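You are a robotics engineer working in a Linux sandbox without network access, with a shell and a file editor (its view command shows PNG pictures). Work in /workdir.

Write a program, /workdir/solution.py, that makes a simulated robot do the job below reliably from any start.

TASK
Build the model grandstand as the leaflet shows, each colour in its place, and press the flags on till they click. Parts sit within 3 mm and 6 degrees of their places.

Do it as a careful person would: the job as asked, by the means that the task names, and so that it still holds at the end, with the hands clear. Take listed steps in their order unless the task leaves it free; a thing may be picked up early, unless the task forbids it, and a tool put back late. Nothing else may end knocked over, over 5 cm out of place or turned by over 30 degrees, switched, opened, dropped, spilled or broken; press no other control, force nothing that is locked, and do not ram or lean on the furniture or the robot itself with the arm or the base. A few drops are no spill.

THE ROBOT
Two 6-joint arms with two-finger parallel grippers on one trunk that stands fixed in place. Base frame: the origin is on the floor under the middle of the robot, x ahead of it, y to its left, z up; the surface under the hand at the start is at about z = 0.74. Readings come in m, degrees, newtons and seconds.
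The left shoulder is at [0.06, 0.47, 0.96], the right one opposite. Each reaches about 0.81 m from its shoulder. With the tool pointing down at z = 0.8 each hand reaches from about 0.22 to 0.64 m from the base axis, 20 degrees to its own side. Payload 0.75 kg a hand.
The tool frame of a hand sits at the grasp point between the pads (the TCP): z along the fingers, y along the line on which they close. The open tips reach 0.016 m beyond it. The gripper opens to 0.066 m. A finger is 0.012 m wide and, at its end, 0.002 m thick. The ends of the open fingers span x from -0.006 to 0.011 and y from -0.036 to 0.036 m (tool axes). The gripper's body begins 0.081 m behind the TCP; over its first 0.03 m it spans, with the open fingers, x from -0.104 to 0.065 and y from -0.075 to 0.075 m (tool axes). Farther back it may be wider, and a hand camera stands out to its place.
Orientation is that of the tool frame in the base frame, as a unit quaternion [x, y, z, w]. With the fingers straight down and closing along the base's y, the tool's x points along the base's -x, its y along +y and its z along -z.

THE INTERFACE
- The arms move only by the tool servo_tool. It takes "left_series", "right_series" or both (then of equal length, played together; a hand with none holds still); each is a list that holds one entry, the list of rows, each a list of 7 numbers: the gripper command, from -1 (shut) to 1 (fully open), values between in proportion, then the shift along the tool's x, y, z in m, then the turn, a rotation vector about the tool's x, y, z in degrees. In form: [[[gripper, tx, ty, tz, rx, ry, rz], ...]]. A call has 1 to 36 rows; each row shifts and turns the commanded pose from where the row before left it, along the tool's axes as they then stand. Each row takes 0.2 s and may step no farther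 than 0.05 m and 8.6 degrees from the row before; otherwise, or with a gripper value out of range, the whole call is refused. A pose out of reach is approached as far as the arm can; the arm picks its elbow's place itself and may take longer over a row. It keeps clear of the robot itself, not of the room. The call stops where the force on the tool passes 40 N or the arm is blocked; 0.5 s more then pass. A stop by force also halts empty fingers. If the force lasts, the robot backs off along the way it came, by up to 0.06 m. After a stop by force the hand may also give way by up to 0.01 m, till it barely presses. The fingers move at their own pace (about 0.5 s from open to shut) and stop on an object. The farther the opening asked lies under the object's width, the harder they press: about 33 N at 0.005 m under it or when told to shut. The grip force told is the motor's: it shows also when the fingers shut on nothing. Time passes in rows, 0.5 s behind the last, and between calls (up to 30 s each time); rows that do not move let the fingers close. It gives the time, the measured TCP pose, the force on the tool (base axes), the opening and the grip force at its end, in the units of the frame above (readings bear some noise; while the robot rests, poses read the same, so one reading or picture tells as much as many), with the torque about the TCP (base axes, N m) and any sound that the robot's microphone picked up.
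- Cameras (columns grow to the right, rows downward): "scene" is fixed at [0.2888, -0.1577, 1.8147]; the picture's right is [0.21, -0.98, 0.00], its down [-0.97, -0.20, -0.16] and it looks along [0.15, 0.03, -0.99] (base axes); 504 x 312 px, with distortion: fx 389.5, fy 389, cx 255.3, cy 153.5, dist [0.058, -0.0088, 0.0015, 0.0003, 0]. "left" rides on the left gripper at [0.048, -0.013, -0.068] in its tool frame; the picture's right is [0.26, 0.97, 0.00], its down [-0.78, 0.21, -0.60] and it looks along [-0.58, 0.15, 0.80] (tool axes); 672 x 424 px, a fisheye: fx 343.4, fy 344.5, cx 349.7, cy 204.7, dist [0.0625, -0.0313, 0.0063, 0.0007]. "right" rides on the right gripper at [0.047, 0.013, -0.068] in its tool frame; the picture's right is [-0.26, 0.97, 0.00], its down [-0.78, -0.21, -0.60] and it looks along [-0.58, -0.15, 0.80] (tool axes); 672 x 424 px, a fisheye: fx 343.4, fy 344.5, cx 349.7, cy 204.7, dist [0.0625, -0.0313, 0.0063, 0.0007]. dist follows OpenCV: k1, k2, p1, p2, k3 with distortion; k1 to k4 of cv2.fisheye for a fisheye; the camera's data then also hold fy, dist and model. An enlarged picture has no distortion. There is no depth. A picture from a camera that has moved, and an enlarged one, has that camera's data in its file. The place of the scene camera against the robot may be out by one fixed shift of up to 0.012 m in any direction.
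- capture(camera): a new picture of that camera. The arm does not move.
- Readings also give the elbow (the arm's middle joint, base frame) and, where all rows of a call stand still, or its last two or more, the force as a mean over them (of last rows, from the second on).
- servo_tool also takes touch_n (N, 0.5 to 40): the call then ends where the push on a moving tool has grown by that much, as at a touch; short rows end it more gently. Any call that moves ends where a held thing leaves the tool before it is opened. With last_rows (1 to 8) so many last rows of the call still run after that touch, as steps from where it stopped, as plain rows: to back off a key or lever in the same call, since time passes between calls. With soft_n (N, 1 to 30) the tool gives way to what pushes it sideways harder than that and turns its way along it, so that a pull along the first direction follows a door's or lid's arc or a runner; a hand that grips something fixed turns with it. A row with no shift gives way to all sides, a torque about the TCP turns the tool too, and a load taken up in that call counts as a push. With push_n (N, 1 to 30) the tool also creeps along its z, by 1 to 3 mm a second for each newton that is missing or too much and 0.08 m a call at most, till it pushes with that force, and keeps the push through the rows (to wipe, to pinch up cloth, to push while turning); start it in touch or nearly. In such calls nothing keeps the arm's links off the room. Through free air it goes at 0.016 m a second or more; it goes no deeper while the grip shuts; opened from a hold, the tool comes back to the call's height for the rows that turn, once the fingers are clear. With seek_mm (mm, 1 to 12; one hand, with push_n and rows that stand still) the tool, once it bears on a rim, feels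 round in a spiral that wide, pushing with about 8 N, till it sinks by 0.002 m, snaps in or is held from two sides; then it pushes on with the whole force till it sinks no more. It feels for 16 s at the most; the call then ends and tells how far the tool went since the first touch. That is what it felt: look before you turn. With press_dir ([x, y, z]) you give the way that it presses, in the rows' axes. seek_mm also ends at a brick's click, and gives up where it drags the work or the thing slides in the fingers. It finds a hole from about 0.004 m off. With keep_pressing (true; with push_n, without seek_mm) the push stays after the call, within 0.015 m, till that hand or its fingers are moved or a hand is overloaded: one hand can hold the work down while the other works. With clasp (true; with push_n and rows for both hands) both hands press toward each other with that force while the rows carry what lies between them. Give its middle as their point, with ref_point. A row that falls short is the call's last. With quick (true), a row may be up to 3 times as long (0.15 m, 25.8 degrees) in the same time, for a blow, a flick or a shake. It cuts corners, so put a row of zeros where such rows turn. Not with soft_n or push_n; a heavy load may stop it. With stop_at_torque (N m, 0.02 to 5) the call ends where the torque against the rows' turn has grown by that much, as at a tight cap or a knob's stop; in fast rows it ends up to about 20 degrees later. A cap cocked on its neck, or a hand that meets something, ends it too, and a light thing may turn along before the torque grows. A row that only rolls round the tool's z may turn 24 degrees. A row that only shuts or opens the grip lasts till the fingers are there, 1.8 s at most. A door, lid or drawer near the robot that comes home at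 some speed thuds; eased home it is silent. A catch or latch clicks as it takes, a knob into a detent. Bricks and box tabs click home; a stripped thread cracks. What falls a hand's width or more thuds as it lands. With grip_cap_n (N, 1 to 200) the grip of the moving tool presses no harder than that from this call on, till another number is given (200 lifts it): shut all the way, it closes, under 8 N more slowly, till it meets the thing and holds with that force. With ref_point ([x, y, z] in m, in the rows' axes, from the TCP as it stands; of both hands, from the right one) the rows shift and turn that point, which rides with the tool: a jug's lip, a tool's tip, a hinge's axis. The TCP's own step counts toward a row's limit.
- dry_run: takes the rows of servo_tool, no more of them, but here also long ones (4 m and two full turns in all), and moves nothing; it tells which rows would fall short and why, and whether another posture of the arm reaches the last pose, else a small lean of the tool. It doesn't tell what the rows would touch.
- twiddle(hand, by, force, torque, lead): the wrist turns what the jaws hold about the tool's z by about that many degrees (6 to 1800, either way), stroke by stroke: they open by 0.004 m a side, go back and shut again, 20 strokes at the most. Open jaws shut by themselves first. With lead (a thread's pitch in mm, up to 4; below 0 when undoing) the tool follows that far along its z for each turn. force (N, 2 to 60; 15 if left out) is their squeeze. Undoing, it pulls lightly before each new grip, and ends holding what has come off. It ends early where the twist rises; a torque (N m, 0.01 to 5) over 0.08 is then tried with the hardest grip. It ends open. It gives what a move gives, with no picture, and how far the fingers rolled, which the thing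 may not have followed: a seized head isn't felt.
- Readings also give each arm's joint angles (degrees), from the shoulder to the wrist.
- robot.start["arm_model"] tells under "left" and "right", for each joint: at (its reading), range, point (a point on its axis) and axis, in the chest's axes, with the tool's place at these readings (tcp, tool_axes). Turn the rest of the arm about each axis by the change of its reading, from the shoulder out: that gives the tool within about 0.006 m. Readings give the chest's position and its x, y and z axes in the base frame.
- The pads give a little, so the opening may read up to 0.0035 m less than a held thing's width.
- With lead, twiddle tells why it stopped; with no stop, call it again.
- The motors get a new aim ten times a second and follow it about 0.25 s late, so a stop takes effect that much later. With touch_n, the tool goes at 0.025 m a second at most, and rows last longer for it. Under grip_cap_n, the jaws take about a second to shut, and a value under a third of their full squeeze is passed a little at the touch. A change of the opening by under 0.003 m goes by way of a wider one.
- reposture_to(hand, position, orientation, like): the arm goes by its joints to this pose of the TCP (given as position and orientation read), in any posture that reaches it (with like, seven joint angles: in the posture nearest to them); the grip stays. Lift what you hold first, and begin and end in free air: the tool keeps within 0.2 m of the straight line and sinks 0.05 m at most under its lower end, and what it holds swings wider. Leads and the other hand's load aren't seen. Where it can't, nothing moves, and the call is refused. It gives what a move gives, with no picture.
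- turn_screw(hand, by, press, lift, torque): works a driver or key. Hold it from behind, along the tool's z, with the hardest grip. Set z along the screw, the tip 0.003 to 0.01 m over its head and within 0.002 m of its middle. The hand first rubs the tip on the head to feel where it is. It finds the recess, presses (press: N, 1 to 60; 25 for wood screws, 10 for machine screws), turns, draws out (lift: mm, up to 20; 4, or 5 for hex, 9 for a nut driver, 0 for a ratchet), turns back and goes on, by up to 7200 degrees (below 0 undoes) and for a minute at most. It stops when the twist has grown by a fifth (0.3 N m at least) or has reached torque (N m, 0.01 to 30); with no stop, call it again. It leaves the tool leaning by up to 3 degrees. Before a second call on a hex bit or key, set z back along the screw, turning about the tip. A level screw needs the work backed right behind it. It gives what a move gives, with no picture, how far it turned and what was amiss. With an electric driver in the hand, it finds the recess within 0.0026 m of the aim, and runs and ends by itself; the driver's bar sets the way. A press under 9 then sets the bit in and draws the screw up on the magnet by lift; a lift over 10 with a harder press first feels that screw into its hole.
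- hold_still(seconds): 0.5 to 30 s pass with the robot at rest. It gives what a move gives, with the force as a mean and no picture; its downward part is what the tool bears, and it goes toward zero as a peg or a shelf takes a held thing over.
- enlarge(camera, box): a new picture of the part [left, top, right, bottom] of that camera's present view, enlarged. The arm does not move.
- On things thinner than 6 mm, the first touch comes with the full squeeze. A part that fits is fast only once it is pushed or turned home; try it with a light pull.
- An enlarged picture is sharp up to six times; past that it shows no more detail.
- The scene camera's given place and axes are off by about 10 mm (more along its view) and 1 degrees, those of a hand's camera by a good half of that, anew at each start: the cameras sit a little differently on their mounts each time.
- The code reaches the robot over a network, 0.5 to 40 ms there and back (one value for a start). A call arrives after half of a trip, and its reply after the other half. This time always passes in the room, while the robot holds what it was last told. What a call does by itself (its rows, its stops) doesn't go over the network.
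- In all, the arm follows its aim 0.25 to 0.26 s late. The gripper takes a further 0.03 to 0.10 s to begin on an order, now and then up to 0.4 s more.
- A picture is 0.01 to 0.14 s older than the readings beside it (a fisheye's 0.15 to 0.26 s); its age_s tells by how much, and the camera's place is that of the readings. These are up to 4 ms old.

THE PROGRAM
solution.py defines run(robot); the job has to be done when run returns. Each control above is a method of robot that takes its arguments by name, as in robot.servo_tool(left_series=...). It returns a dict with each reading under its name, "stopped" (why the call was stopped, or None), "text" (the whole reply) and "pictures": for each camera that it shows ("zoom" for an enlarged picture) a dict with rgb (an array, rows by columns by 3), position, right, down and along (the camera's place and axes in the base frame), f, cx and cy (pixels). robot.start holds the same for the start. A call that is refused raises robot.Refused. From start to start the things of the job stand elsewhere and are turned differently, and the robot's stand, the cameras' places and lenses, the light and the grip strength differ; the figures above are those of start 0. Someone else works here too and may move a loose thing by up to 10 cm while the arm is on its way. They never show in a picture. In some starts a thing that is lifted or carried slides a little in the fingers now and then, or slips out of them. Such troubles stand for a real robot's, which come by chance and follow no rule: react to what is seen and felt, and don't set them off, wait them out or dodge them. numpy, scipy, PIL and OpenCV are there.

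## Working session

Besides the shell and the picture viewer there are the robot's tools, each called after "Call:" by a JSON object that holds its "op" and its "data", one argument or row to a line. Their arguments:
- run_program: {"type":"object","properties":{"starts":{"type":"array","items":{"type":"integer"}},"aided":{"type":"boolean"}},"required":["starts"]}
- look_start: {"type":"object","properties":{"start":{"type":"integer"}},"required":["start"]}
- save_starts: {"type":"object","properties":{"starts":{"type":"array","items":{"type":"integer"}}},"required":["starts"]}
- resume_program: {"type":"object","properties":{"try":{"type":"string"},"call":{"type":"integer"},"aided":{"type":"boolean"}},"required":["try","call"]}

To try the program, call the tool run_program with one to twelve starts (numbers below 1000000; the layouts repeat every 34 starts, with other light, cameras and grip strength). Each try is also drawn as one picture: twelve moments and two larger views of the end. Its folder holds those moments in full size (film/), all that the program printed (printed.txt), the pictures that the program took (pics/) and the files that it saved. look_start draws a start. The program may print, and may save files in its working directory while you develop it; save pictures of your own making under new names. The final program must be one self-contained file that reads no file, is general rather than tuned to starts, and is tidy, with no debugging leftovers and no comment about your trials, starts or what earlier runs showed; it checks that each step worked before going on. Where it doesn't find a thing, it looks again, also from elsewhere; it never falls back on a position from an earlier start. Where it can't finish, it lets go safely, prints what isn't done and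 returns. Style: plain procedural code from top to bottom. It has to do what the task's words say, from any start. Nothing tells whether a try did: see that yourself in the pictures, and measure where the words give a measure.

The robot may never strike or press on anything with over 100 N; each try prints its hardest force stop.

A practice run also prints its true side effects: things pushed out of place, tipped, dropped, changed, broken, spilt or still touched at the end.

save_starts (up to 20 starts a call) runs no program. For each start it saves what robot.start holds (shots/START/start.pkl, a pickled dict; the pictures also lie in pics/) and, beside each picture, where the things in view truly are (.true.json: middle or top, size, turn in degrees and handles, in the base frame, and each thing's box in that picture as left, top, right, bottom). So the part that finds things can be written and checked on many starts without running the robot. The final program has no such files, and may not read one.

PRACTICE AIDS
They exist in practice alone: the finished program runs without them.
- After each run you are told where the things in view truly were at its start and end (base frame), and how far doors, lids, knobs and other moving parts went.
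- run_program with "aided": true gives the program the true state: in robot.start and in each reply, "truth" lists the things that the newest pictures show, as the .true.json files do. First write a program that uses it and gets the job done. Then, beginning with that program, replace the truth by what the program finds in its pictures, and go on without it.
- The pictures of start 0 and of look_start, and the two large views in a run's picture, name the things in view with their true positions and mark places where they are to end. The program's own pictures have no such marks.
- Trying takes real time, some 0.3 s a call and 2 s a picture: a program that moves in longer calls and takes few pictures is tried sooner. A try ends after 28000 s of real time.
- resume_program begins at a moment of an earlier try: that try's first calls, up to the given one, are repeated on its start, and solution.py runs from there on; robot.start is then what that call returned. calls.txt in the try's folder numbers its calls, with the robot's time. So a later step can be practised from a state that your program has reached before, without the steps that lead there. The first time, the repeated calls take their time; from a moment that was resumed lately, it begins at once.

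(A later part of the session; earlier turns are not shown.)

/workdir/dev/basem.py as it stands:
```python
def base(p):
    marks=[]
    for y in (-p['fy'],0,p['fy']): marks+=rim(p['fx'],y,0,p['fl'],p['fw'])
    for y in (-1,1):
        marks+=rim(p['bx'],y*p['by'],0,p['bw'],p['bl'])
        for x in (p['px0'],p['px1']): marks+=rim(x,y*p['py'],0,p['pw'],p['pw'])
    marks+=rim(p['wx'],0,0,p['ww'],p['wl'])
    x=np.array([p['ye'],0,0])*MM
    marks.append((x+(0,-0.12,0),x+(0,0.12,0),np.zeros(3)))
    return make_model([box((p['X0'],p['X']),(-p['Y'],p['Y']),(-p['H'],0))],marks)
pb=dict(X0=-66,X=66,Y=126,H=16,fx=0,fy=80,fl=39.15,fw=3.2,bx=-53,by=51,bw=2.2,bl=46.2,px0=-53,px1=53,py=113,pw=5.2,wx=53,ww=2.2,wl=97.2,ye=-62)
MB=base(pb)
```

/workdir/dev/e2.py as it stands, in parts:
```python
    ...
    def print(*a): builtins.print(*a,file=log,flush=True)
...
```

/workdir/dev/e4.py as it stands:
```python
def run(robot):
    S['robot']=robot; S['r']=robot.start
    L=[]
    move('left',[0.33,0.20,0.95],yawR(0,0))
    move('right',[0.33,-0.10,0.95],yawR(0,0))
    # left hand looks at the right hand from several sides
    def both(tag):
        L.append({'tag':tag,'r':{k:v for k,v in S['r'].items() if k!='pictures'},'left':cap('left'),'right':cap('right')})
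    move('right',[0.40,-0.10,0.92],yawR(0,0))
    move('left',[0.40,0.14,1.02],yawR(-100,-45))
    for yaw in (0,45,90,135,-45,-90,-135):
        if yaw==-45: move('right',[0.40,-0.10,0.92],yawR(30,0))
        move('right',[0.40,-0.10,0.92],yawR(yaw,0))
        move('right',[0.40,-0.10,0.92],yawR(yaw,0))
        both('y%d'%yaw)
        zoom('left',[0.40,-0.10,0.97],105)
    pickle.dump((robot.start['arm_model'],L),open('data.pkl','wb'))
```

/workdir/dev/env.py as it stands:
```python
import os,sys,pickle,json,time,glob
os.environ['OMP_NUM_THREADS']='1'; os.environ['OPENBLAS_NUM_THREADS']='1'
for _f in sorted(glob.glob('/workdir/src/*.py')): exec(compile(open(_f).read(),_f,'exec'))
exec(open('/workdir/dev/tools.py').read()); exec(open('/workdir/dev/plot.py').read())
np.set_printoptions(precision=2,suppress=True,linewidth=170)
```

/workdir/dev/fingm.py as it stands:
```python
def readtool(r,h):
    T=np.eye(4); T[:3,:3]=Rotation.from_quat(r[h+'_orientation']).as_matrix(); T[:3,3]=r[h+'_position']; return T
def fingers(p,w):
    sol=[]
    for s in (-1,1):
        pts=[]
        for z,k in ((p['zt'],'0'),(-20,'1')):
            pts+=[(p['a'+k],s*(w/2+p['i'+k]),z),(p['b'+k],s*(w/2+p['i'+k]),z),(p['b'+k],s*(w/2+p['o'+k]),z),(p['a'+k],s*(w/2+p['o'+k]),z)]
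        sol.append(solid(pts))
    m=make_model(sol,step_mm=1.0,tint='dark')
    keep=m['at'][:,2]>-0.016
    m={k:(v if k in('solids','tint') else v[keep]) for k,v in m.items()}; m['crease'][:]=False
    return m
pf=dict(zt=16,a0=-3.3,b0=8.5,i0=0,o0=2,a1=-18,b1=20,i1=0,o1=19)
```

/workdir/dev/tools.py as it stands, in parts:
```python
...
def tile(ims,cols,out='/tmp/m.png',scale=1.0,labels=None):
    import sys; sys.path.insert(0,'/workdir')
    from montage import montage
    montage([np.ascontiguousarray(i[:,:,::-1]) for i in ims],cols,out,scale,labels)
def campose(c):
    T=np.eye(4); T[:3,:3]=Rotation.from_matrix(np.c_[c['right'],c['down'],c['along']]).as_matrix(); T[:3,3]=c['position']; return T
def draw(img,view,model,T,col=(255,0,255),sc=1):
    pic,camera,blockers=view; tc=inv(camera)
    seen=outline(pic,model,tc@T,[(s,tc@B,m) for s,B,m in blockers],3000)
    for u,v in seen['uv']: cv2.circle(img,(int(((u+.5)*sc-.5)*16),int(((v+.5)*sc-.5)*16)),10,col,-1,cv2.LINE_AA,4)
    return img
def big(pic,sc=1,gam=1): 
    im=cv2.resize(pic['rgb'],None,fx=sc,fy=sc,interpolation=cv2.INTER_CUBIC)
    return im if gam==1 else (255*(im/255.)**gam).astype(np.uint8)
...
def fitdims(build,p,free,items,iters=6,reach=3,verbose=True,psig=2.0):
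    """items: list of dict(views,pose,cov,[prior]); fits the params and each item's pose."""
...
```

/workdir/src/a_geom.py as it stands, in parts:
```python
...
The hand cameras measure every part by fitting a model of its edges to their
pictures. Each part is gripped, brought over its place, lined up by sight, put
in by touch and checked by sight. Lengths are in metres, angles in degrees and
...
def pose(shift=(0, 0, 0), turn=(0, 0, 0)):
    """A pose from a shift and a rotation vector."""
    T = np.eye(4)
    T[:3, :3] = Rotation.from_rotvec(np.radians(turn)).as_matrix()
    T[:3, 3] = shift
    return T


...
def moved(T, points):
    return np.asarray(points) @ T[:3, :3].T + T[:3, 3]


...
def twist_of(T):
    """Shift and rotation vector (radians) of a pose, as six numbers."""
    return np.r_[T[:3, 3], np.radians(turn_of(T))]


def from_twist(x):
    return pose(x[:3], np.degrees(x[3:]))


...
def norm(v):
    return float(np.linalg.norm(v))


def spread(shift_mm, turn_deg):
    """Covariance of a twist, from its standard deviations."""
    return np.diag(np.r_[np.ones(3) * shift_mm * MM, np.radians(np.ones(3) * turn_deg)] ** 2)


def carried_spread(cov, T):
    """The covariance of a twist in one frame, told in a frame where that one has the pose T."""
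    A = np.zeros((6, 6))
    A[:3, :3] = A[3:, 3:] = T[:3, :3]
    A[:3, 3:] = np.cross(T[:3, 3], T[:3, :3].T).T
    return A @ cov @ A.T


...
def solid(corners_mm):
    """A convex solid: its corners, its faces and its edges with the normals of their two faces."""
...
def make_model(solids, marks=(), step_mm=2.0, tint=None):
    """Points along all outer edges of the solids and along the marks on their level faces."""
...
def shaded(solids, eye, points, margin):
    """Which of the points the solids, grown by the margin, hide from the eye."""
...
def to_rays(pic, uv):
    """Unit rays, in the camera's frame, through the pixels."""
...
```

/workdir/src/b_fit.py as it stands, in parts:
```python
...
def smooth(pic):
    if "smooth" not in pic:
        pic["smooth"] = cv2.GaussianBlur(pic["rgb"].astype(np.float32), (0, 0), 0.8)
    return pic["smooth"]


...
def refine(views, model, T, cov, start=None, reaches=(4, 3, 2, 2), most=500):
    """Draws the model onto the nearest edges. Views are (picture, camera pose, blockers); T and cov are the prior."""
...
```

```bash
cd /workdir && cat > src/c_arm.py <<'E'


# ---------------------------------------------------------------- the arms

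def about(axis, degrees):
    """Rotation matrices about the x, y or z axis (0, 1, 2)."""
    angle = np.radians(degrees)
    R = np.zeros(np.shape(angle) + (3, 3))
    i, j = (axis + 1) % 3, (axis + 2) % 3
    R[..., axis, axis] = 1
    R[..., i, i] = R[..., j, j] = np.cos(angle)
    R[..., j, i], R[..., i, j] = np.sin(angle), -np.sin(angle)
    return R


def tool_reading(reply, name):
    T = pose(reply[name + "_position"])
    T[:3, :3] = Rotation.from_quat(reply[name + "_orientation"]).as_matrix()
    return T


def camera_reading(pic):
    T = pose(pic["position"])
    T[:3, :3] = Rotation.from_matrix(np.c_[pic["right"], pic["down"], pic["along"]]).as_matrix()
    return T


def make_arm(start, name):
    """An arm's build, and what is believed about its errors: a shift of its root (3 numbers), the
    offsets of its joints (6), their sag (4) and the twist of its camera on the mount (6)."""
    model = start["arm_model"][name]
    points = np.array(model["point"] + [model["tcp"]])
    upper = points[3] - points[1]
    outward = np.cross(model["axis"][1], (0, 0, 1))
    arm = dict(name=name, side=model["axis"][0][2], shoulder=points[1] + start["chest position"],
               upper=norm(upper), bend=np.degrees(np.arctan2(upper @ outward, upper[2])) - model["at"][1],
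               fore=norm(points[5] - points[3]), hand=norm(points[7] - points[5]),
               limits=np.delete(model["range"], 2, axis=0), errors=np.zeros(19), held=None, grip=1.0,
               mount=inv(tool_reading(start, name)) @ camera_reading(start["pictures"][name]))
    arm["cov"] = np.diag(np.r_[[0.02] * 3, 1.0, 1.5, 1.5, 2.5, 2.5, 4, [0.7] * 4, [0] * 6] ** 2)
    arm["cov"][13:, 13:] = spread((4, 4, 8), 0.6)
    return arm


def forward(arm, q):
    """Tool poses, elbows, wrists and joint axes for joint angles."""
    q = np.asarray(q, float) * (arm["side"], 1, 1, arm["side"], 1, arm["side"])
    waist = about(2, q[..., 0])
    fore = waist @ about(1, q[..., 1] + q[..., 2])
    rolled = fore @ about(2, q[..., 3])
    tool = rolled @ about(1, q[..., 4]) @ about(2, q[..., 5])
    elbow = arm["shoulder"] + arm["upper"] * (waist @ about(1, q[..., 1] + arm["bend"]))[..., 2]
    wrist = elbow + arm["fore"] * fore[..., 2]
    T = np.zeros(q.shape[:-1] + (4, 4))
    T[..., :3, :3], T[..., :3, 3], T[..., 3, 3] = tool, wrist + arm["hand"] * tool[..., 2], 1
    return T, elbow, wrist, (waist[..., 1], fore[..., 2], rolled[..., 1])


def joints_for(arm, T):
    """Joint angles for tool poses, and by how many degrees they keep off the arm's limits."""
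    reach = T[..., :3, 3] - arm["hand"] * T[..., :3, 2] - arm["shoulder"]
    out, far = np.hypot(reach[..., 0], reach[..., 1]), np.linalg.norm(reach, axis=-1)
    a, b = arm["upper"], arm["fore"]
    waist = np.degrees(np.arctan2(reach[..., 1], reach[..., 0]))
    line = np.degrees(np.arctan2(out, reach[..., 2]))
    upper = line - np.degrees(np.arccos(np.clip((a * a + far * far - b * b) / (2 * a * far), -1, 1)))
    fore = line + np.degrees(np.arccos(np.clip((b * b + far * far - a * a) / (2 * b * far), -1, 1)))
    R = np.swapaxes(about(2, waist) @ about(1, fore), -1, -2) @ T[..., :3, :3]
    roll = np.degrees(np.arctan2(R[..., 1, 2], R[..., 0, 2]))
    pitch = np.degrees(np.arccos(np.clip(R[..., 2, 2], -1, 1)))
    spin = np.degrees(np.arctan2(R[..., 2, 1], -R[..., 2, 0]))
    side, lift = arm["side"], upper - arm["bend"]
    q = np.stack([side * waist, lift, fore - lift, side * roll, pitch, side * spin], -1)
    room = np.minimum(q - arm["limits"][:, 0], arm["limits"][:, 1] - q).min(-1)
    return q, np.minimum.reduce([room, fore - upper - 12, pitch - 8, 110 - np.abs(roll)])


def joint_errors(arm, q, errors):
    """By how much the joints truly stand off their readings."""
    T, elbow, wrist, (across, roll, pitch) = forward(arm, q)
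    hand = T[:3, 2]
    loads = (np.cross(wrist - arm["shoulder"], across)[2] / 0.4, np.cross(wrist - elbow, across)[2] / 0.3,
             np.cross(hand, roll)[2] * arm["side"], np.cross(hand, pitch)[2])
    return errors[3:9] + np.r_[0, errors[9:13] * loads, 0]


def true_tool(arm, reading, errors=None):
    """Where the tool truly is when it reads so."""
    errors = arm["errors"] if errors is None else errors
    q = joints_for(arm, reading)[0]
    return pose(errors[:3]) @ forward(arm, q + joint_errors(arm, q, errors))[0]


def reading_for(arm, T):
    """The joint readings at which the tool truly has the pose T."""
    q = joints_for(arm, pose(-arm["errors"][:3]) @ T)[0]
    return q - joint_errors(arm, q - joint_errors(arm, q, arm["errors"]), arm["errors"])


def true_mount(arm, errors=None):
    return arm["mount"] @ from_twist((arm["errors"] if errors is None else errors)[13:])


def true_camera(arm, reading, errors=None):
    return true_tool(arm, reading, errors) @ true_mount(arm, errors)


def linearised(arm, predict):
    """A pose that depends on the arm's errors, and the twist in its own frame per unit of each."""
    T = predict(arm["errors"])
    steps = np.eye(19) * 1e-5
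    return T, np.array([twist_of(inv(T) @ predict(arm["errors"] + step)) for step in steps]).T / 1e-5


def learn(arm, predict, measured, cov):
    """Kalman update of the arm's errors by a measured pose."""
    before = arm["errors"]
    for _ in range(3):
        T, H = linearised(arm, predict)
        gain = arm["cov"] @ H.T @ np.linalg.inv(H @ arm["cov"] @ H.T + cov)
        arm["errors"] = before + gain @ (twist_of(inv(T) @ measured) + H @ (arm["errors"] - before))
    kept = np.eye(19) - gain @ H
    arm["cov"] = kept @ arm["cov"] @ kept.T + gain @ cov @ gain.T
E
cat > /tmp/t.py <<'E'
exec(open('/workdir/dev/env.py').read()); exec(open('/workdir/dev/fingm.py').read()); exec(open('/workdir/dev/basem.py').read())
p=pickle.load(open('/tmp/pf.pkl','rb'))
out={}
for s in (1,5,12):
    st=pickle.load(open('shots/%d/start.pkl'%s,'rb'))
    am,L=pickle.load(open('runs/009_start%d/data.pkl'%s,'rb'))
    arm=make_arm(st,'right')
    if s==1: print({k:v for k,v in arm.items() if k not in('cov','errors','mount','limits')})
    E=[];Q=[]
    for d in L:
        q=np.delete(d['right_joint angles'],2); E.append(twist_of(inv(forward(arm,q)[0])@tool_reading(d,'right'))); Q.append(joints_for(arm,tool_reading(d,'right'))[0]-q)
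    print('fk',np.mean(E,0)*1000,np.std(E,0)*1000,np.abs(Q).max(0))
    arm['mount']=inv(tool_reading(st,'right'))@camera_reading(st['pictures']['right'])
    fr=[t for t in json.load(open(glob.glob('shots/%d/pics/*right*.true.json'%s)[0])) if 1] if 0 else None
    P=[d for d in L if 'pic' in d and d['tag']!='s']
    B=pose([{1:0.425,5:0.425,12:0.425}[s],-0.075,0.762])
    pic=P[0]['pic']; best=None
    for dx in (-0.05,-0.025,0,0.025,0.05,0.075,0.1):
      for dy in (-0.04,0,0.04):
        r=fit([(pic,camera_reading(pic),[])],MB,pose([dx,dy,0])@B,spread(12,3))
        if best is None or r['score']>best['score']: best=r
    B=pose(np.r_[best['pose'][:2,3],0.762]); print(B[:3,3],best['score'])
    meas=[]
    for d in P:
        pic=d['pic']; rd=camera_reading(pic)@inv(arm['mount'])
        pred=lambda e:inv(true_camera(arm,rd,e))@B
        T,H=linearised(arm,pred); cov=H@arm['cov']@H.T+spread(1,0.3)
        r=fit([(pic,np.eye(4),[])],MB,T,cov)
        if r['score']>0.4:
            r2=refine([(pic,np.eye(4),[])],MB,r['pose'],spread(20,5),reaches=(2,2))
            learn(arm,pred,r2['pose'],r2['cov']+spread(0.3,0.1)); meas.append((rd,r2))
        print('%.2f'%r['score'],end=' ')
    print()
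    e=arm['errors']; sd=np.sqrt(np.diag(arm['cov'])); sc=np.r_[[1000]*3,[1]*10,[1000]*3,[57.3]*3]
    print(e*sc); print(sd*sc)
    R=np.array([twist_of(inv(inv(true_camera(arm,rd))@B)@r['pose']) for rd,r in meas])*np.r_[[1000]*3,[57.3]*3]; print('res',R.std(0))
    out[s]=(true_mount(arm),arm['cov'][13:,13:],[d for d in L if d['tag']=='f']+P[3:12:2])
pickle.dump(out,open('/tmp/mounts.pkl','wb'))
E
time python /tmp/t.py
```

```text
{'name': 'right', 'side': 1.0, 'shoulder': array([ 0.06, -0.47,  0.96]), 'upper': 0.3058006540215374, 'bend': np.float64(11.232290380720771), 'fore': 0.29991900573321456, 'hand': 0.19971574800200415, 'held': None, 'grip': 1.0}
fk [ 0.08  0.05  0.3   0.09 -0.79  0.83] [0.26 0.28 0.3  1.   1.1  1.09] [0.1  0.94 1.87 0.21 0.98 0.3 ]
[ 0.43 -0.08  0.76] 0.8508315004101412
0.85 0.97 0.98 0.81 0.76 0.86 0.88 0.87 0.87 0.92 0.96 0.96 0.78 0.82 0.62 0.57 0.52 0.41 0.44 
[  5.99  -7.02  -9.03  -0.19  -0.58  -0.62   0.55  -1.56  -5.33  -0.45   2.13   0.78   3.1    2.13  -0.21 -13.44  -0.17  -0.56   0.18]
[0.61 0.75 2.32 0.09 0.39 0.29 0.06 0.13 0.52 0.17 0.27 0.28 0.29 0.58 0.82 1.04 0.06 0.31 0.42]
res [0.56 0.34 0.76 0.12 0.22 0.1 ]
fk [-0.03 -0.13  0.3   0.12 -0.57  0.92] [0.26 0.24 0.34 1.11 1.15 1.02] [0.09 1.41 2.79 0.2  1.52 0.25]
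[ 0.47 -0.07  0.76] 0.8378937177024806
0.84 0.78 0.83 0.85 0.73 0.83 0.45 0.15 0.24 0.78 0.37 0.34 0.81 0.73 0.74 0.64 0.52 0.33 0.05 
[-7.99  3.57  6.39 -0.5   1.21  0.57  1.29  0.16 -2.32 -0.47 -0.83  1.37 -1.16 -0.5   7.44 14.76  0.65 -0.58 -0.25]
[0.99 1.03 2.55 0.1  0.44 0.35 0.09 0.17 0.48 0.19 0.34 0.28 0.31 0.7  0.91 1.24 0.1  0.29 0.4 ]
res [0.47 0.39 1.11 0.1  0.36 0.07]
fk [-0.07 -0.01  0.08 -0.04 -0.96  0.8 ] [0.27 0.25 0.3  1.04 0.89 1.05] [0.11 0.75 1.46 0.15 0.85 0.2 ]
[ 0.47 -0.07  0.76] 0.8434747800369071
0.84 0.75 0.81 0.85 0.73 0.83 0.79 0.89 0.89 0.78 0.86 0.75 0.80 0.72 0.79 0.66 0.53 0.33 0.03 
[-5.87  0.19 -4.15 -0.57  0.46 -1.13  1.74  1.49 -2.01  0.01  0.01  0.6   0.   -0.49  5.1  12.38 -0.06  0.25  0.08]
[0.67 0.75 2.38 0.09 0.37 0.28 0.06 0.15 0.52 0.16 0.28 0.27 0.29 0.44 0.82 1.08 0.06 0.31 0.42]
res [0.21 0.21 0.37 0.11 0.07 0.09]
real	0m6.257s
user	0m5.555s
sys	0m0.695s
```

```bash
cd /workdir && ls shots/0 shots/0/pics; python - <<'E'
import json,glob,numpy as np
print(open(glob.glob('shots/0/pics/*scene*.true.json')[0]).read()[:600])
for s in range(20):
    T={}
    for f in glob.glob('shots/%d/pics/*.true.json'%s):
        J=json.load(open(f)); J=J if isinstance(J,list) else J.get('things',J)
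        for t in J: T[(t['name'],tuple(np.round(t['centre'],3)))]=t
    o=''
    fr=sorted([k[1] for k in T if 'frame' in k[0]]); o+='frame %s'%(np.array(fr[-1][:2]),)
    for k,t in T.items():
        if any(w in k[0] for w in('row','figure')) or k[0]=='roof' or 'roof' in k[0] and 'post' not in k[0]: o+=' %s(%d,%d,%d|%d%s)'%(k[0].split()[-1][:3],*(np.array(k[1])*1000),t.get('yaw',0),',t%d'%t['tilt'] if t.get('tilt',0)>3 else '')
    print(s,o)
E
```

```text
shots/0:
pics
start.pkl

shots/0/pics:
000_left.json
000_left.png
000_left.true.json
000_right.json
000_right.png
000_right.true.json
000_scene.json
000_scene.png
000_scene.true.json
{"time_s": 0.0, "things": [{"name": "stepped frame", "centre": [0.595, -0.255, 0.78], "size": [0.006, 0.078, 0.069], "yaw": -90.0, "tilt": 0, "foot_top_z": [0.746, 0.815], "box": [306, 93, 316, 126]}, {"name": "stepped frame", "centre": [0.595, -0.307, 0.78], "size": [0.006, 0.078, 0.069], "yaw": -90.0, "tilt": 0, "foot_top_z": [0.746, 0.815], "box": [324, 97, 335, 129]}, {"name": "stepped frame", "centre": [0.595, -0.359, 0.78], "size": [0.006, 0.078, 0.069], "yaw": -90.0, "tilt": 0, "foot_top_z": [0.746, 0.815]}, {"name": "seat row", "centre": [0.416, 0.205, 0.755], "size": [0.2, 0.024, 0.01
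0 frame [ 0.595 -0.255] row(416,205,755|-90) fig(394,-55,760|94) row(362,205,755|-90) fig(479,-543,754|61) row(470,205,755|-90) fig(464,-247,760|-173)
1 frame [ 0.495 -0.255] row(316,205,755|-90) fig(451,-591,754|69) row(262,205,755|-90) fig(282,-32,760|131) row(370,205,755|-90) fig(288,1,760|94)
2 frame [ 0.545 -0.205] row(366,255,755|-90) fig(379,-115,760|93) row(300,153,755|105) fig(377,-1,760|-168) row(420,255,755|-90) fig(655,-260,754|-15)
3 frame [ 0.545 -0.255] row(350,230,755|85) fig(476,-562,754|177) row(268,252,753|89,t21) fig(352,-225,760|158) row(420,205,755|-90) fig(284,-407,760|-29)
4 frame [ 0.545 -0.305] row(365,215,755|-83) fig(254,-472,749|98,t92) row(273,94,755|84,t16) row(424,121,755|88) fig(302,-79,760|43) roo(528,155,759|-90)
5 frame [ 0.545 -0.255] row(367,110,755|93) fig(414,-313,760|53) row(312,205,755|-90) fig(285,-9,760|140) row(420,205,755|-90) fig(284,-92,760|26)
6 frame [ 0.595 -0.305] row(416,155,755|-90) fig(345,-291,760|-132) row(362,155,755|-90) fig(501,-648,754|38) row(469,198,755|88) fig(405,-224,760|-103)
7 frame [ 0.545 -0.205] row(366,255,755|-90) fig(543,-359,760|-3) row(301,296,755|-85) fig(281,-56,760|43) row(420,255,755|-90) fig(265,-257,757|-82,t23)
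8 frame [ 0.545 -0.205] row(366,255,755|-90) fig(287,-467,754|-6) row(284,142,755|-76) fig(343,-337,760|-118) row(420,255,755|-90) fig(439,-497,754|10)
9 frame [ 0.545 -0.255] row(366,205,755|-90) fig(461,-562,754|-64) row(300,108,755|92) fig(289,-497,760|-10) row(420,205,755|-90) fig(326,-425,760|13)
10 frame [ 0.545 -0.205] row(366,255,755|-90) fig(310,-480,749|162,t92) row(303,172,755|79) fig(483,-514,754|64) row(420,255,755|-90) fig(295,-67,760|-180)
11 frame [ 0.545 -0.255] row(354,274,755|-89) fig(634,-417,747|92,t90) row(312,205,755|-90) fig(345,-493,760|-102) row(420,205,755|-90) fig(287,11,760|18)
12 frame [ 0.545 -0.255] row(364,278,755|95) fig(419,-545,754|92) row(312,205,755|-90) fig(349,-29,760|-7) row(422,239,755|-86) fig(276,-171,760|-50)
13 frame [ 0.595 -0.255] row(416,205,755|-90) fig(333,-337,760|33) row(347,-55,755|-89) fig(403,-191,760|-72) row(470,205,755|-90) fig(676,-404,747|116,t90)
14 frame [ 0.595 -0.205] row(417,222,755|-87) fig(307,-239,754|-69) row(362,255,755|-90) fig(342,-519,754|115) row(470,255,755|-90) fig(665,-406,757|124,t21)
15 frame [ 0.545 -0.205] row(366,255,755|-90) fig(287,-512,754|-164) row(293,85,755|-90) fig(256,-87,754|51) row(438,237,755|89) roo(603,283,759|-172)
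16 frame [ 0.545 -0.205] row(331,40,755|-87) fig(634,-246,754|-153) row(312,300,755|-76) fig(489,-543,754|-164) row(420,255,755|-90) fig(286,-316,760|-111)
17 frame [ 0.545 -0.205] row(336,144,755|79) fig(326,-6,760|124) row(268,217,754|-93,t15) fig(356,-162,760|34) row(424,324,755|91) fig(430,-492,754|-14)
18 frame [ 0.545 -0.205] row(366,255,755|-90) fig(345,-181,760|-17) row(308,277,755|81) fig(381,-524,754|43) row(414,309,755|91) fig(281,20,760|-65)
19 frame [ 0.545 -0.205] row(366,255,755|-90) fig(318,-107,760|85) row(274,331,755|-98) fig(294,-355,760|126) row(420,255,755|-90) fig(378,-6,760|52)
```

```bash
cd /workdir && cat > /tmp/t2.py <<'E'
exec(open('/workdir/dev/env.py').read()); exec(open('/workdir/dev/fingm.py').read()); exec(open('/workdir/dev/basem.py').read())
p=pickle.load(open('/tmp/pf.pkl','rb'))
out=pickle.load(open('/tmp/mounts.pkl','rb'))
items=[]
for s in range(20):
    st=pickle.load(open('shots/%d/start.pkl'%s,'rb'))
    for h in ('left','right'):
        pic=st['pictures'][h]; M=inv(readtool(st,h))@campose(pic)
        it=dict(views=[(pic,np.eye(4),[],round(st[h+'_width']*1000,1))],prior=inv(M),cov=carried_spread(spread((4,4,8),0.6),M),M=M,s=(s,h))
        if h=='right' and s in out:
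            M2,cov,L=out[s]; it['prior']=inv(M2); it['cov']=carried_spread(cov*2,M2)
            it['views']=[(d['pic'],np.eye(4),[],round(d['right_width']*1000,1)) for d in L if d['right_width']>0.01]+it['views']
        items.append(it)
for rep in range(3):
    for it in items:
        pic,c,b,w=it['views'][-1]
        r=fit([(pic,c,b)],fingers(p,w),it['prior'],it['cov']); it['pose']=r['pose']; it['score']=r['score']
    print(np.array([it['score'] for it in items]).min())
    good=[it for it in items if it['score']>np.median([it['score'] for it in items])*0.7]
    p=fitdims(fingers,p,['zt','a0','b0','i0','o0','a1','b1','i1','o1'],good,iters=4,psig=5)
D=np.array([twist_of(inv(it['M'])@inv(it['pose'])) for it in items]); D[:,:3]*=1000; D[:,3:]*=57.3
print(D.mean(0),D.std(0),np.abs(D).max(0))
for it,d in zip(items,D):
    if len(it['views'])>1:
        print(d,twist_of(inv(it['prior'])@it['pose'])*np.r_[[1000]*3,[57.3]*3])
        for pic,c,b,w in it['views']:
            r=refine([(pic,c,b)],fingers(p,w),it['pose'],spread(5,0.5)); print('   ',w,'%.2f'%r['score'],twist_of(inv(it['pose'])@r['pose'])*np.r_[[1000]*3,[57.3]*3])
pickle.dump(p,open('/tmp/pf2.pkl','wb'))
E
time python /tmp/t2.py
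```

```text
0.45358748482537237
zt=15.74(0.75) a0=-1.83(0.17) b0=8.13(0.17) i0=0.03(0.03) o0=1.79(0.07) a1=-14.16(0.36) b1=15.44(0.23) i1=3.36(0.09) o1=17.08(0.36) | med resid 0.13 px
0.45098640060730105
zt=15.77(0.75) a0=-1.84(0.17) b0=8.12(0.17) i0=0.04(0.03) o0=1.79(0.07) a1=-14.18(0.36) b1=15.44(0.23) i1=3.36(0.09) o1=17.09(0.36) | med resid 0.13 px
0.5497799750372563
zt=15.76(0.75) a0=-1.84(0.17) b0=8.12(0.17) i0=0.04(0.03) o0=1.79(0.07) a1=-14.18(0.36) b1=15.44(0.23) i1=3.36(0.09) o1=17.08(0.36) | med resid 0.13 px
[-0.54  1.    0.23 -0.06 -0.09  0.11] [2.94 3.05 6.22 0.37 0.38 0.31] [ 8.08  6.37 13.07  0.84  1.48  0.79]
[ -0.12  -0.8  -10.5    0.06   0.03  -0.21] [ 0.63  1.48 -2.94  0.3  -0.16  0.66]
    50.1 0.79 [-0.03 -0.05  0.15 -0.02  0.03 -0.04]
    33.0 0.75 [ 0.11  0.01 -0.24 -0.01 -0.01 -0.06]
    17.0 0.74 [ 0.39  0.15 -0.92 -0.01 -0.05  0.08]
    66.0 0.95 [ 0.07 -0.04 -0.2  -0.22 -0.06 -0.14]
    66.0 0.91 [ 0.03  0.01 -0.08 -0.1  -0.03 -0.  ]
    66.0 0.91 [ 0.09 -0.05 -0.18 -0.26 -0.03 -0.18]
    66.0 0.91 [-0.    0.   -0.06 -0.05 -0.09 -0.01]
    66.0 0.91 [ 0.02 -0.04  0.05 -0.22  0.05 -0.11]
    66.0 0.88 [ 0.03 -0.07 -0.04 -0.15  0.   -0.13]
[ 1.21  3.26 13.07  0.63 -1.48  0.79] [-4.01 -1.76 -1.12 -0.11 -0.01 -1.37]
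    49.9 0.58 [-0.15 -0.3  -0.59 -0.48 -0.45  0.06]
    32.9 0.57 [-0.29 -0.65 -1.12 -0.51 -0.45  0.19]
    16.1 0.32 [-0.15 -0.26 -1.48 -0.1  -0.63  0.12]
    66.0 0.56 [-0.02 -0.11  0.12 -0.34 -0.52 -0.16]
    66.0 0.49 [-0.05 -0.01  0.02 -0.45 -0.35 -0.02]
    66.0 0.54 [-0.1   0.09 -0.38 -0.5  -0.17  0.18]
    66.0 0.54 [-0.04 -0.03  0.03 -0.44 -0.46 -0.05]
    66.0 0.49 [-0.01 -0.02 -0.03 -0.34 -0.44 -0.1 ]
    66.0 0.61 [-0.   -0.12 -0.13 -0.34 -0.51 -0.19]
[-1.62  3.74 12.71 -0.25  0.58 -0.17] [-0.86  0.54 -0.94  0.06  0.22  0.4 ]
    50.0 0.93 [-0.05 -0.05  0.24 -0.09  0.02 -0.08]
    33.1 0.90 [-0.2  -0.08  0.6  -0.04 -0.1  -0.08]
    16.9 0.89 [-0.03 -0.06  0.15 -0.09 -0.11 -0.2 ]
    65.9 0.89 [ 0.04 -0.04 -0.13 -0.15  0.08 -0.06]
    65.9 0.75 [ 0.02  0.   -0.1  -0.15 -0.02 -0.04]
    65.9 0.87 [ 0.03 -0.05 -0.08 -0.13  0.1  -0.08]
    65.9 0.93 [ 0.01  0.   -0.1  -0.11  0.03 -0.  ]
    65.9 0.93 [ 0.   -0.   -0.05 -0.12 -0.04 -0.02]
    65.9 0.91 [ 0.02 -0.03 -0.07 -0.15  0.03 -0.07]
real	0m22.254s
user	0m22.027s
sys	0m1.286s
```

```bash
cd /workdir && cat > /tmp/t3.py <<'E'
exec(open('/workdir/dev/env.py').read()); exec(open('/workdir/dev/fingm.py').read())
p=pickle.load(open('/tmp/pf2.pkl','rb'))
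out=pickle.load(open('/tmp/mounts.pkl','rb'))
st=pickle.load(open('shots/5/start.pkl','rb')); pic=st['pictures']['right']; M=inv(readtool(st,'right'))@campose(pic)
ims=[]
for pic,w in [(pic,66)]+[(d['pic'],d['right_width']*1000) for d in out[5][2][:5]]:
    r=fit([(pic,np.eye(4),[])],fingers(p,w),inv(M),carried_spread(spread((4,4,8),0.6),M))
    print(w,r['score'],twist_of(inv(M)@inv(r['pose']))*np.r_[[1000]*3,[57.3]*3])
    im=big(pic,1,0.6); draw(im,(pic,np.eye(4),[]),fingers(p,w),r['pose']); ims.append(im)
tile(ims,3,scale=0.8)
E
time python /tmp/t3.py
```

```text
66 0.927370914398055 [ 1.07  3.15  6.7   0.47 -0.32 -0.72]
49.9 0.9306006571464499 [ 1.02  3.34  6.63  0.54 -0.28 -0.76]
32.9 0.8896308164001834 [ 0.88  3.51  6.54  0.65 -0.2  -0.73]
16.1 0.8690180452878825 [ 1.01  3.99  4.86  0.68 -0.27 -0.66]
0.0 0.6675457043350871 [ 3.08  3.12  6.89  0.81 -1.71  0.15]
66.0 0.9103892862874873 [ 1.2   3.27  6.59  0.51 -0.4  -0.79]
real	0m1.060s
user	0m0.918s
sys	0m0.186s
```

View /tmp/m.png

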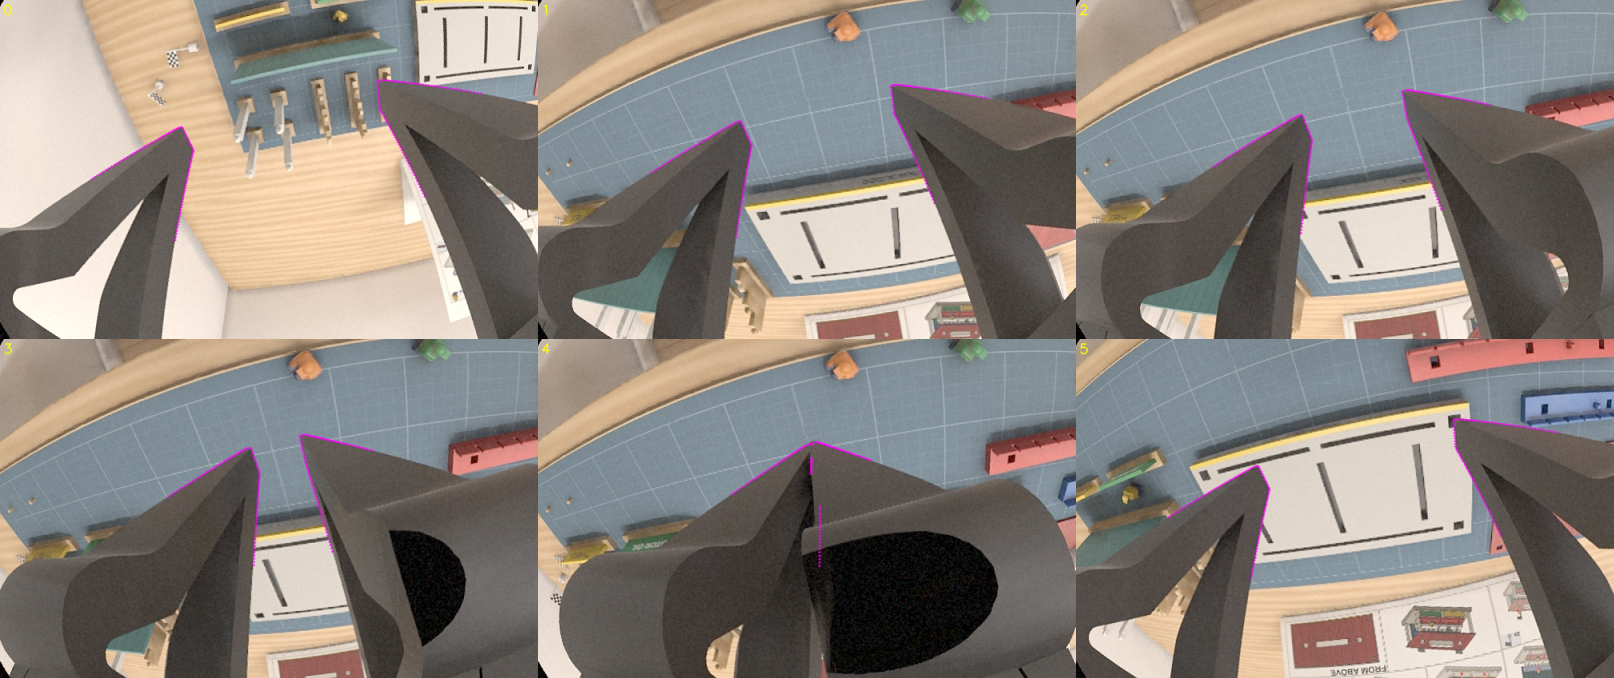

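```bash
cd /workdir && sed -i "s/M2,cov,L=out\[s\]; it\['prior'\]=inv(M2); it\['cov'\]=carried_spread(cov\*2,M2)/M2,cov,L=out[s]/; s/spread((4,4,8),0.6)/spread((2.5,2.5,7),0.5)/; s#/tmp/pf.pkl#/tmp/pf2.pkl#; s/for pic,c,b,w in it\['views'\]:/for pic,c,b,w in it['views'][:3]:/" /tmp/t2.py && python /tmp/t2.py && python - <<'E'
s=open('src/c_arm.py').read()
s=s.replace('''    return pose(errors[:3]) @ forward(arm, q + joint_errors(arm, q, errors))[0]
''','''    return pose(errors[:3]) @ forward(arm, q + joint_errors(arm, q, errors))[0] @ inv(forward(arm, q)[0]) @ reading
''')
open('src/c_arm.py','w').write(s)
s=open('/tmp/t.py').read()
s=s.replace("/tmp/pf.pkl","/tmp/pf2.pkl").replace("    meas=[]\n","""    meas=[]
    pic=P[0]['pic']; pred=lambda e:inv(true_mount(arm,e)); T,H=linearised(arm,pred)
    r=fit([(pic,np.eye(4),[])],fingers(p,66),T,H@arm['cov']@H.T); r=refine([(pic,np.eye(4),[])],fingers(p,66),r['pose'],spread(20,3)); learn(arm,pred,r['pose'],r['cov']+spread((1.5,0.2,1.5),0.2)); m0=inv(r['pose'])
""").replace("    out[s]=","    print('finger vs final',twist_of(true_mount(arm)@inv(m0))*np.r_[[1000]*3,[57.3]*3])\n    out[s]=").replace("pickle.dump(out","#").replace("d['tag']!='s']","d['tag']=='g']").replace("r['score']>0.4","r['score']>0.6")
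open('/tmp/t.py','w').write(s)
E
python /tmp/t.py
```

```text
0.7926674690192196
zt=16.46(0.09) a0=-1.17(0.49) b0=8.75(0.48) i0=-0.04(0.03) o0=1.78(0.10) a1=-14.17(0.48) b1=16.03(0.47) i1=3.54(0.04) o1=17.27(1.45) | med resid 0.14 px
0.7950774115414362
zt=16.44(0.84) a0=-1.14(0.66) b0=8.78(0.66) i0=-0.04(0.03) o0=1.76(0.07) a1=-14.14(0.89) b1=16.05(0.55) i1=3.54(0.09) o1=17.83(0.40) | med resid 0.14 px
0.7983244973385935
zt=16.45(0.84) a0=-1.14(0.66) b0=8.78(0.66) i0=-0.04(0.03) o0=1.77(0.07) a1=-14.14(0.89) b1=16.05(0.55) i1=3.54(0.09) o1=17.81(0.38) | med resid 0.14 px
[-0.54  0.08  0.48 -0.03 -0.06  0.07] [2.92 3.08 5.95 0.35 0.32 0.32] [ 8.04  5.56 13.13  0.78  0.85  0.84]
[ 0.16 -1.9  -9.99  0.01 -0.2  -0.25] [-7.28 -1.74  6.89 -0.3  -0.08  0.08]
    50.1 0.79 [-0.04 -0.03  0.16  0.05  0.06  0.  ]
    33.0 0.76 [ 0.17  0.05 -0.38 -0.02  0.03 -0.07]
    17.0 0.75 [ 0.44  0.19 -1.05  0.04  0.05  0.07]
[ 1.04  2.5   6.99  0.66 -0.41 -0.84] [ 5.38  0.96 -4.62 -0.63 -0.85  0.44]
    49.9 0.93 [ 0.06 -0.   -0.07 -0.02 -0.   -0.03]
    32.9 0.90 [ 0.07  0.01 -0.12  0.   -0.04 -0.06]
    16.1 0.89 [-0.4  -0.14  1.05 -0.01 -0.07 -0.13]
[-1.48  2.85 13.13 -0.18  0.38 -0.25] [ 9.69  3.64 -8.72  0.11  0.21  0.43]
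    50.0 0.93 [-0.05 -0.03  0.24 -0.01  0.04 -0.04]
    33.1 0.90 [-0.17 -0.06  0.51  0.02 -0.05 -0.06]
    16.9 0.91 [ 0.1   0.   -0.25 -0.04 -0.07 -0.18]
{'name': 'right', 'side': 1.0, 'shoulder': array([ 0.06, -0.47,  0.96]), 'upper': 0.3058006540215374, 'bend': np.float64(11.232290380720771), 'fore': 0.29991900573321456, 'hand': 0.19971574800200415, 'held': None, 'grip': 1.0}
fk [ 0.08  0.05  0.3   0.09 -0.79  0.83] [0.26 0.28 0.3  1.   1.1  1.09] [0.1  0.94 1.87 0.21 0.98 0.3 ]
[ 0.43 -0.08  0.76] 0.8508315004101412
0.85 0.97 0.98 0.81 0.76 0.86 0.88 0.87 0.87 0.92 0.96 0.96 0.78 0.82 0.62 
[  7.4   -6.8   -7.4   -0.04  -0.51  -0.64   0.47  -1.54  -4.68  -0.49   2.26   1.     3.05   0.57  -0.69 -12.69  -0.17  -0.07  -0.08]
[0.77 0.78 2.03 0.1  0.38 0.29 0.06 0.13 0.25 0.17 0.28 0.25 0.28 0.35 0.67 0.83 0.07 0.15 0.18]
res [0.53 0.4  0.82 0.16 0.24 0.13]
finger vs final [ 0.25  0.68 -3.08 -0.21 -0.31  0.01]
fk [-0.03 -0.13  0.3   0.12 -0.57  0.92] [0.26 0.24 0.34 1.11 1.15 1.02] [0.09 1.41 2.79 0.2  1.52 0.25]
[ 0.47 -0.07  0.76] 0.8377461874748843
0.84 0.78 0.83 0.85 0.73 0.81 0.78 0.90 0.92 0.78 0.90 0.80 0.81 0.76 0.74 
[-0.18  1.   -0.81 -0.51 -0.38  0.98  1.29  0.31 -1.74  0.28 -0.96  0.32 -1.28  1.02  3.02  7.56  0.76 -0.43 -0.85]
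[0.76 0.78 2.04 0.1  0.36 0.29 0.06 0.14 0.23 0.16 0.28 0.24 0.28 0.27 0.65 0.82 0.06 0.14 0.17]
res [0.23 0.2  1.15 0.16 0.14 0.1 ]
finger vs final [-0.61 -0.22  0.19 -0.09  0.09 -0.01]
fk [-0.07 -0.01  0.08 -0.04 -0.96  0.8 ] [0.27 0.25 0.3  1.04 0.89 1.05] [0.11 0.75 1.46 0.15 0.85 0.2 ]
[ 0.47 -0.07  0.76] 0.8436393516225038
0.84 0.75 0.81 0.85 0.73 0.83 0.79 0.89 0.89 0.78 0.86 0.76 0.80 0.72 0.79 
[-5.7   0.31 -2.35 -0.55  0.59 -1.12  1.72  1.44 -1.67 -0.02  0.03  0.75  0.01 -1.03  4.5  13.05 -0.09  0.5  -0.14]
[0.77 0.79 2.04 0.1  0.36 0.29 0.06 0.14 0.23 0.16 0.28 0.24 0.28 0.25 0.64 0.82 0.06 0.13 0.16]
res [0.2  0.21 0.41 0.1  0.06 0.08]
finger vs final [-1.33  0.28 -0.99 -0.17  0.02  0.04]
```

```bash
cd /workdir && cat > dev/fing2.py <<'E'
def fing2(p,w):
    sol=[]
    for s in (-1,1):
        sec=lambda z,a,b,i,o:[(x,s*(w/2+y),z) for x in (a,b) for y in (i,o)]
        sol.append(solid(sec(16,-1.7,8.2,0,1.8)+sec(-20.5,-14.7,15.5,3.5,17.8)))
        sol.append(solid(sec(-20.5,-14.7,15.5,3.5,17.8)+sec(-45,p['a2'],p['b2'],p['i2'],p['o2'])+sec(-75,p['a3'],p['b3'],p['i3'],p['o3'])))
        an=np.arange(16)*np.pi/8
        sol.append(solid([(p['cx']+p['r']*np.cos(a),s*(w/2+y),p['cz']+p['r']*np.sin(a)) for a in an for y in (p['ci'],p['co'])]+sec(p['z4'],0,p['b4'],p['i4'],p['o4'])))
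    m=make_model(sol,step_mm=1.0,tint='dark'); m['crease'][:]=False
    return m
p2=dict(a2=-23,b2=20,i2=6,o2=28,a3=-23,b3=23,i3=8,o3=29,cx=21,cz=-44,r=11,ci=6,co=28,z4=-20.5,b4=15.5,i4=3.5,o4=17.8)
E
cat > /tmp/t3.py <<'E'
exec(open('/workdir/dev/env.py').read()); exec(open('/workdir/dev/fingm.py').read()); exec(open('/workdir/dev/fing2.py').read())
p=dict(zt=16,a0=-1.7,b0=8.2,i0=0,o0=1.77,a1=-14.54,b1=15.4,i1=3.5,o1=17.6)
out=pickle.load(open('/tmp/mounts.pkl','rb'))
ims=[]
for s in (1,5):
  st=pickle.load(open('shots/%d/start.pkl'%s,'rb')); pic=st['pictures']['right']; M=inv(readtool(st,'right'))@campose(pic)
  r=fit([(pic,np.eye(4),[])],fingers(p,66),inv(M),carried_spread(spread((4,4,8),0.6),M))
  for pic,w in [(pic,66)]+[(d['pic'],d['right_width']*1000) for d in out[s][2][1:3]]:
    im=big(pic,1,0.6); draw(im,(pic,np.eye(4),[]),fing2(p2,w),r['pose']); ims.append(im)
tile(ims,3,scale=0.9)
E
time python /tmp/t3.py
```

```text
real	0m0.865s
user	0m0.766s
sys	0m0.120s
```

View /tmp/m.png

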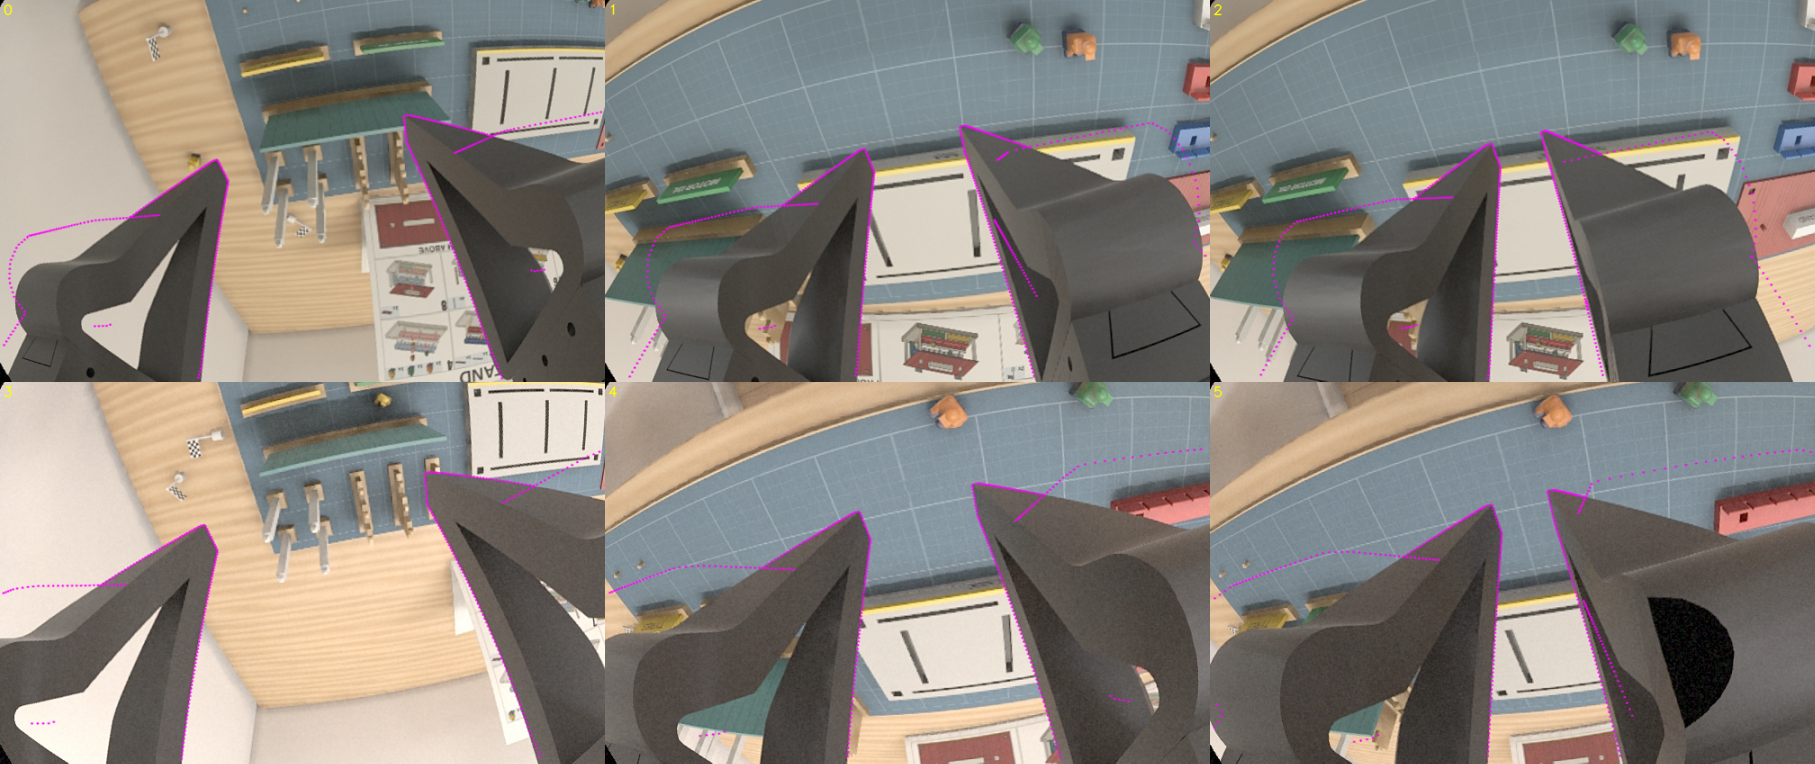

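```bash
cd /workdir && cat > dev/fing2.py <<'E'
def fsol(p,w):
    sol=[]
    for s in (-1,1):
        sec=lambda z,a,b,i,o:[(x,s*(w/2+y),z) for x in (a,b) for y in (i,o)]
        sol.append(solid(sec(16,-1.7,8.2,0,1.8)+sec(-38,-21,19,5.2,25.5)+sec(-75,p['a3'],p['b3'],p['i3'],p['o3'])))
        an=np.arange(12)*np.pi/6
        sol.append(solid([(p['cx']+p['r']*np.cos(a),s*(w/2+y),p['cz']+p['r']*np.sin(a)) for a in an for y in (p['ci'],p['co'])]+sec(p['z4'],10,p['b4'],p['ci'],p['co']-2)))
    return sol
def fing2(p,w):
    m=make_model(fsol(p,w),step_mm=1.0,tint='dark'); m['crease'][:]=False
    return m
p2=dict(a3=-23,b3=20,i3=8,o3=29,cx=19,cz=-48,r=9,ci=7,co=28,z4=-36,b4=18.5)
E
cat > /tmp/t3.py <<'E'
exec(open('/workdir/dev/env.py').read()); exec(open('/workdir/dev/fingm.py').read()); exec(open('/workdir/dev/fing2.py').read())
from scipy import ndimage,optimize
p=dict(zt=16,a0=-1.7,b0=8.2,i0=0,o0=1.77,a1=-14.54,b1=15.4,i1=3.5,o1=17.6)
out=pickle.load(open('/tmp/mounts.pkl','rb'))
V=[]
for s in (1,5):
  st=pickle.load(open('shots/%d/start.pkl'%s,'rb')); pic=st['pictures']['right']; M=inv(readtool(st,'right'))@campose(pic)
  r=fit([(pic,np.eye(4),[])],fingers(p,66),inv(M),carried_spread(spread((4,4,8),0.6),M))
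  for pic,w in [(pic,66)]+[(d['pic'],d['right_width']*1000) for d in out[s][2][1:3]]:
    im=smooth(pic); mask=(im.max(-1)<75)&(im.max(-1)-im.min(-1)<14); mask=ndimage.binary_opening(mask,iterations=3); mask=ndimage.binary_fill_holes(np.pad(mask,((0,1),(0,0)),constant_values=True))[:-1]
    uv=np.stack(np.meshgrid(np.arange(0,672,6),np.arange(120,424,6)),-1).reshape(-1,2)
    C=inv(r['pose']); V.append((pic,w,r['pose'],C[:3,3],moved(C,to_rays(pic,uv*1.0)),mask[uv[:,1],uv[:,0]]))
K=list(p2)
def cost(x):
    q=dict(zip(K,x)); c=0
    for pic,w,T,eye,P,m in V:
        h=shaded(fsol(q,w),eye,P,0); c+=(h&~m).sum()+2*(m&~h).sum()
    return c
x=np.array(list(p2.values()),float); c=cost(x); rng=np.random.default_rng(0); t=time.time()
while time.time()-t<60:
    y=x+rng.normal(size=len(x))*(rng.random(len(x))<0.3)*rng.choice([0.5,1,2]); d=cost(y)
    if d<c: x,c=y,d
p2=dict(zip(K,x.round(1))); print(c,{k:float(v) for k,v in p2.items()})
ims=[]
for pic,w,T,*_ in V:
    im=big(pic,1,0.6); draw(im,(pic,np.eye(4),[]),fing2(p2,w),T); ims.append(im)
tile(ims,3,scale=0.6)
E
time python /tmp/t3.py
```

```text
3849 {'a3': -13.7, 'b3': 19.2, 'i3': -4.7, 'o3': 27.7, 'cx': 20.1, 'cz': -50.4, 'r': 8.4, 'ci': -12.6, 'co': 25.9, 'z4': -46.1, 'b4': 18.7}
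real	1m1.128s
user	1m0.897s
sys	0m0.224s
```

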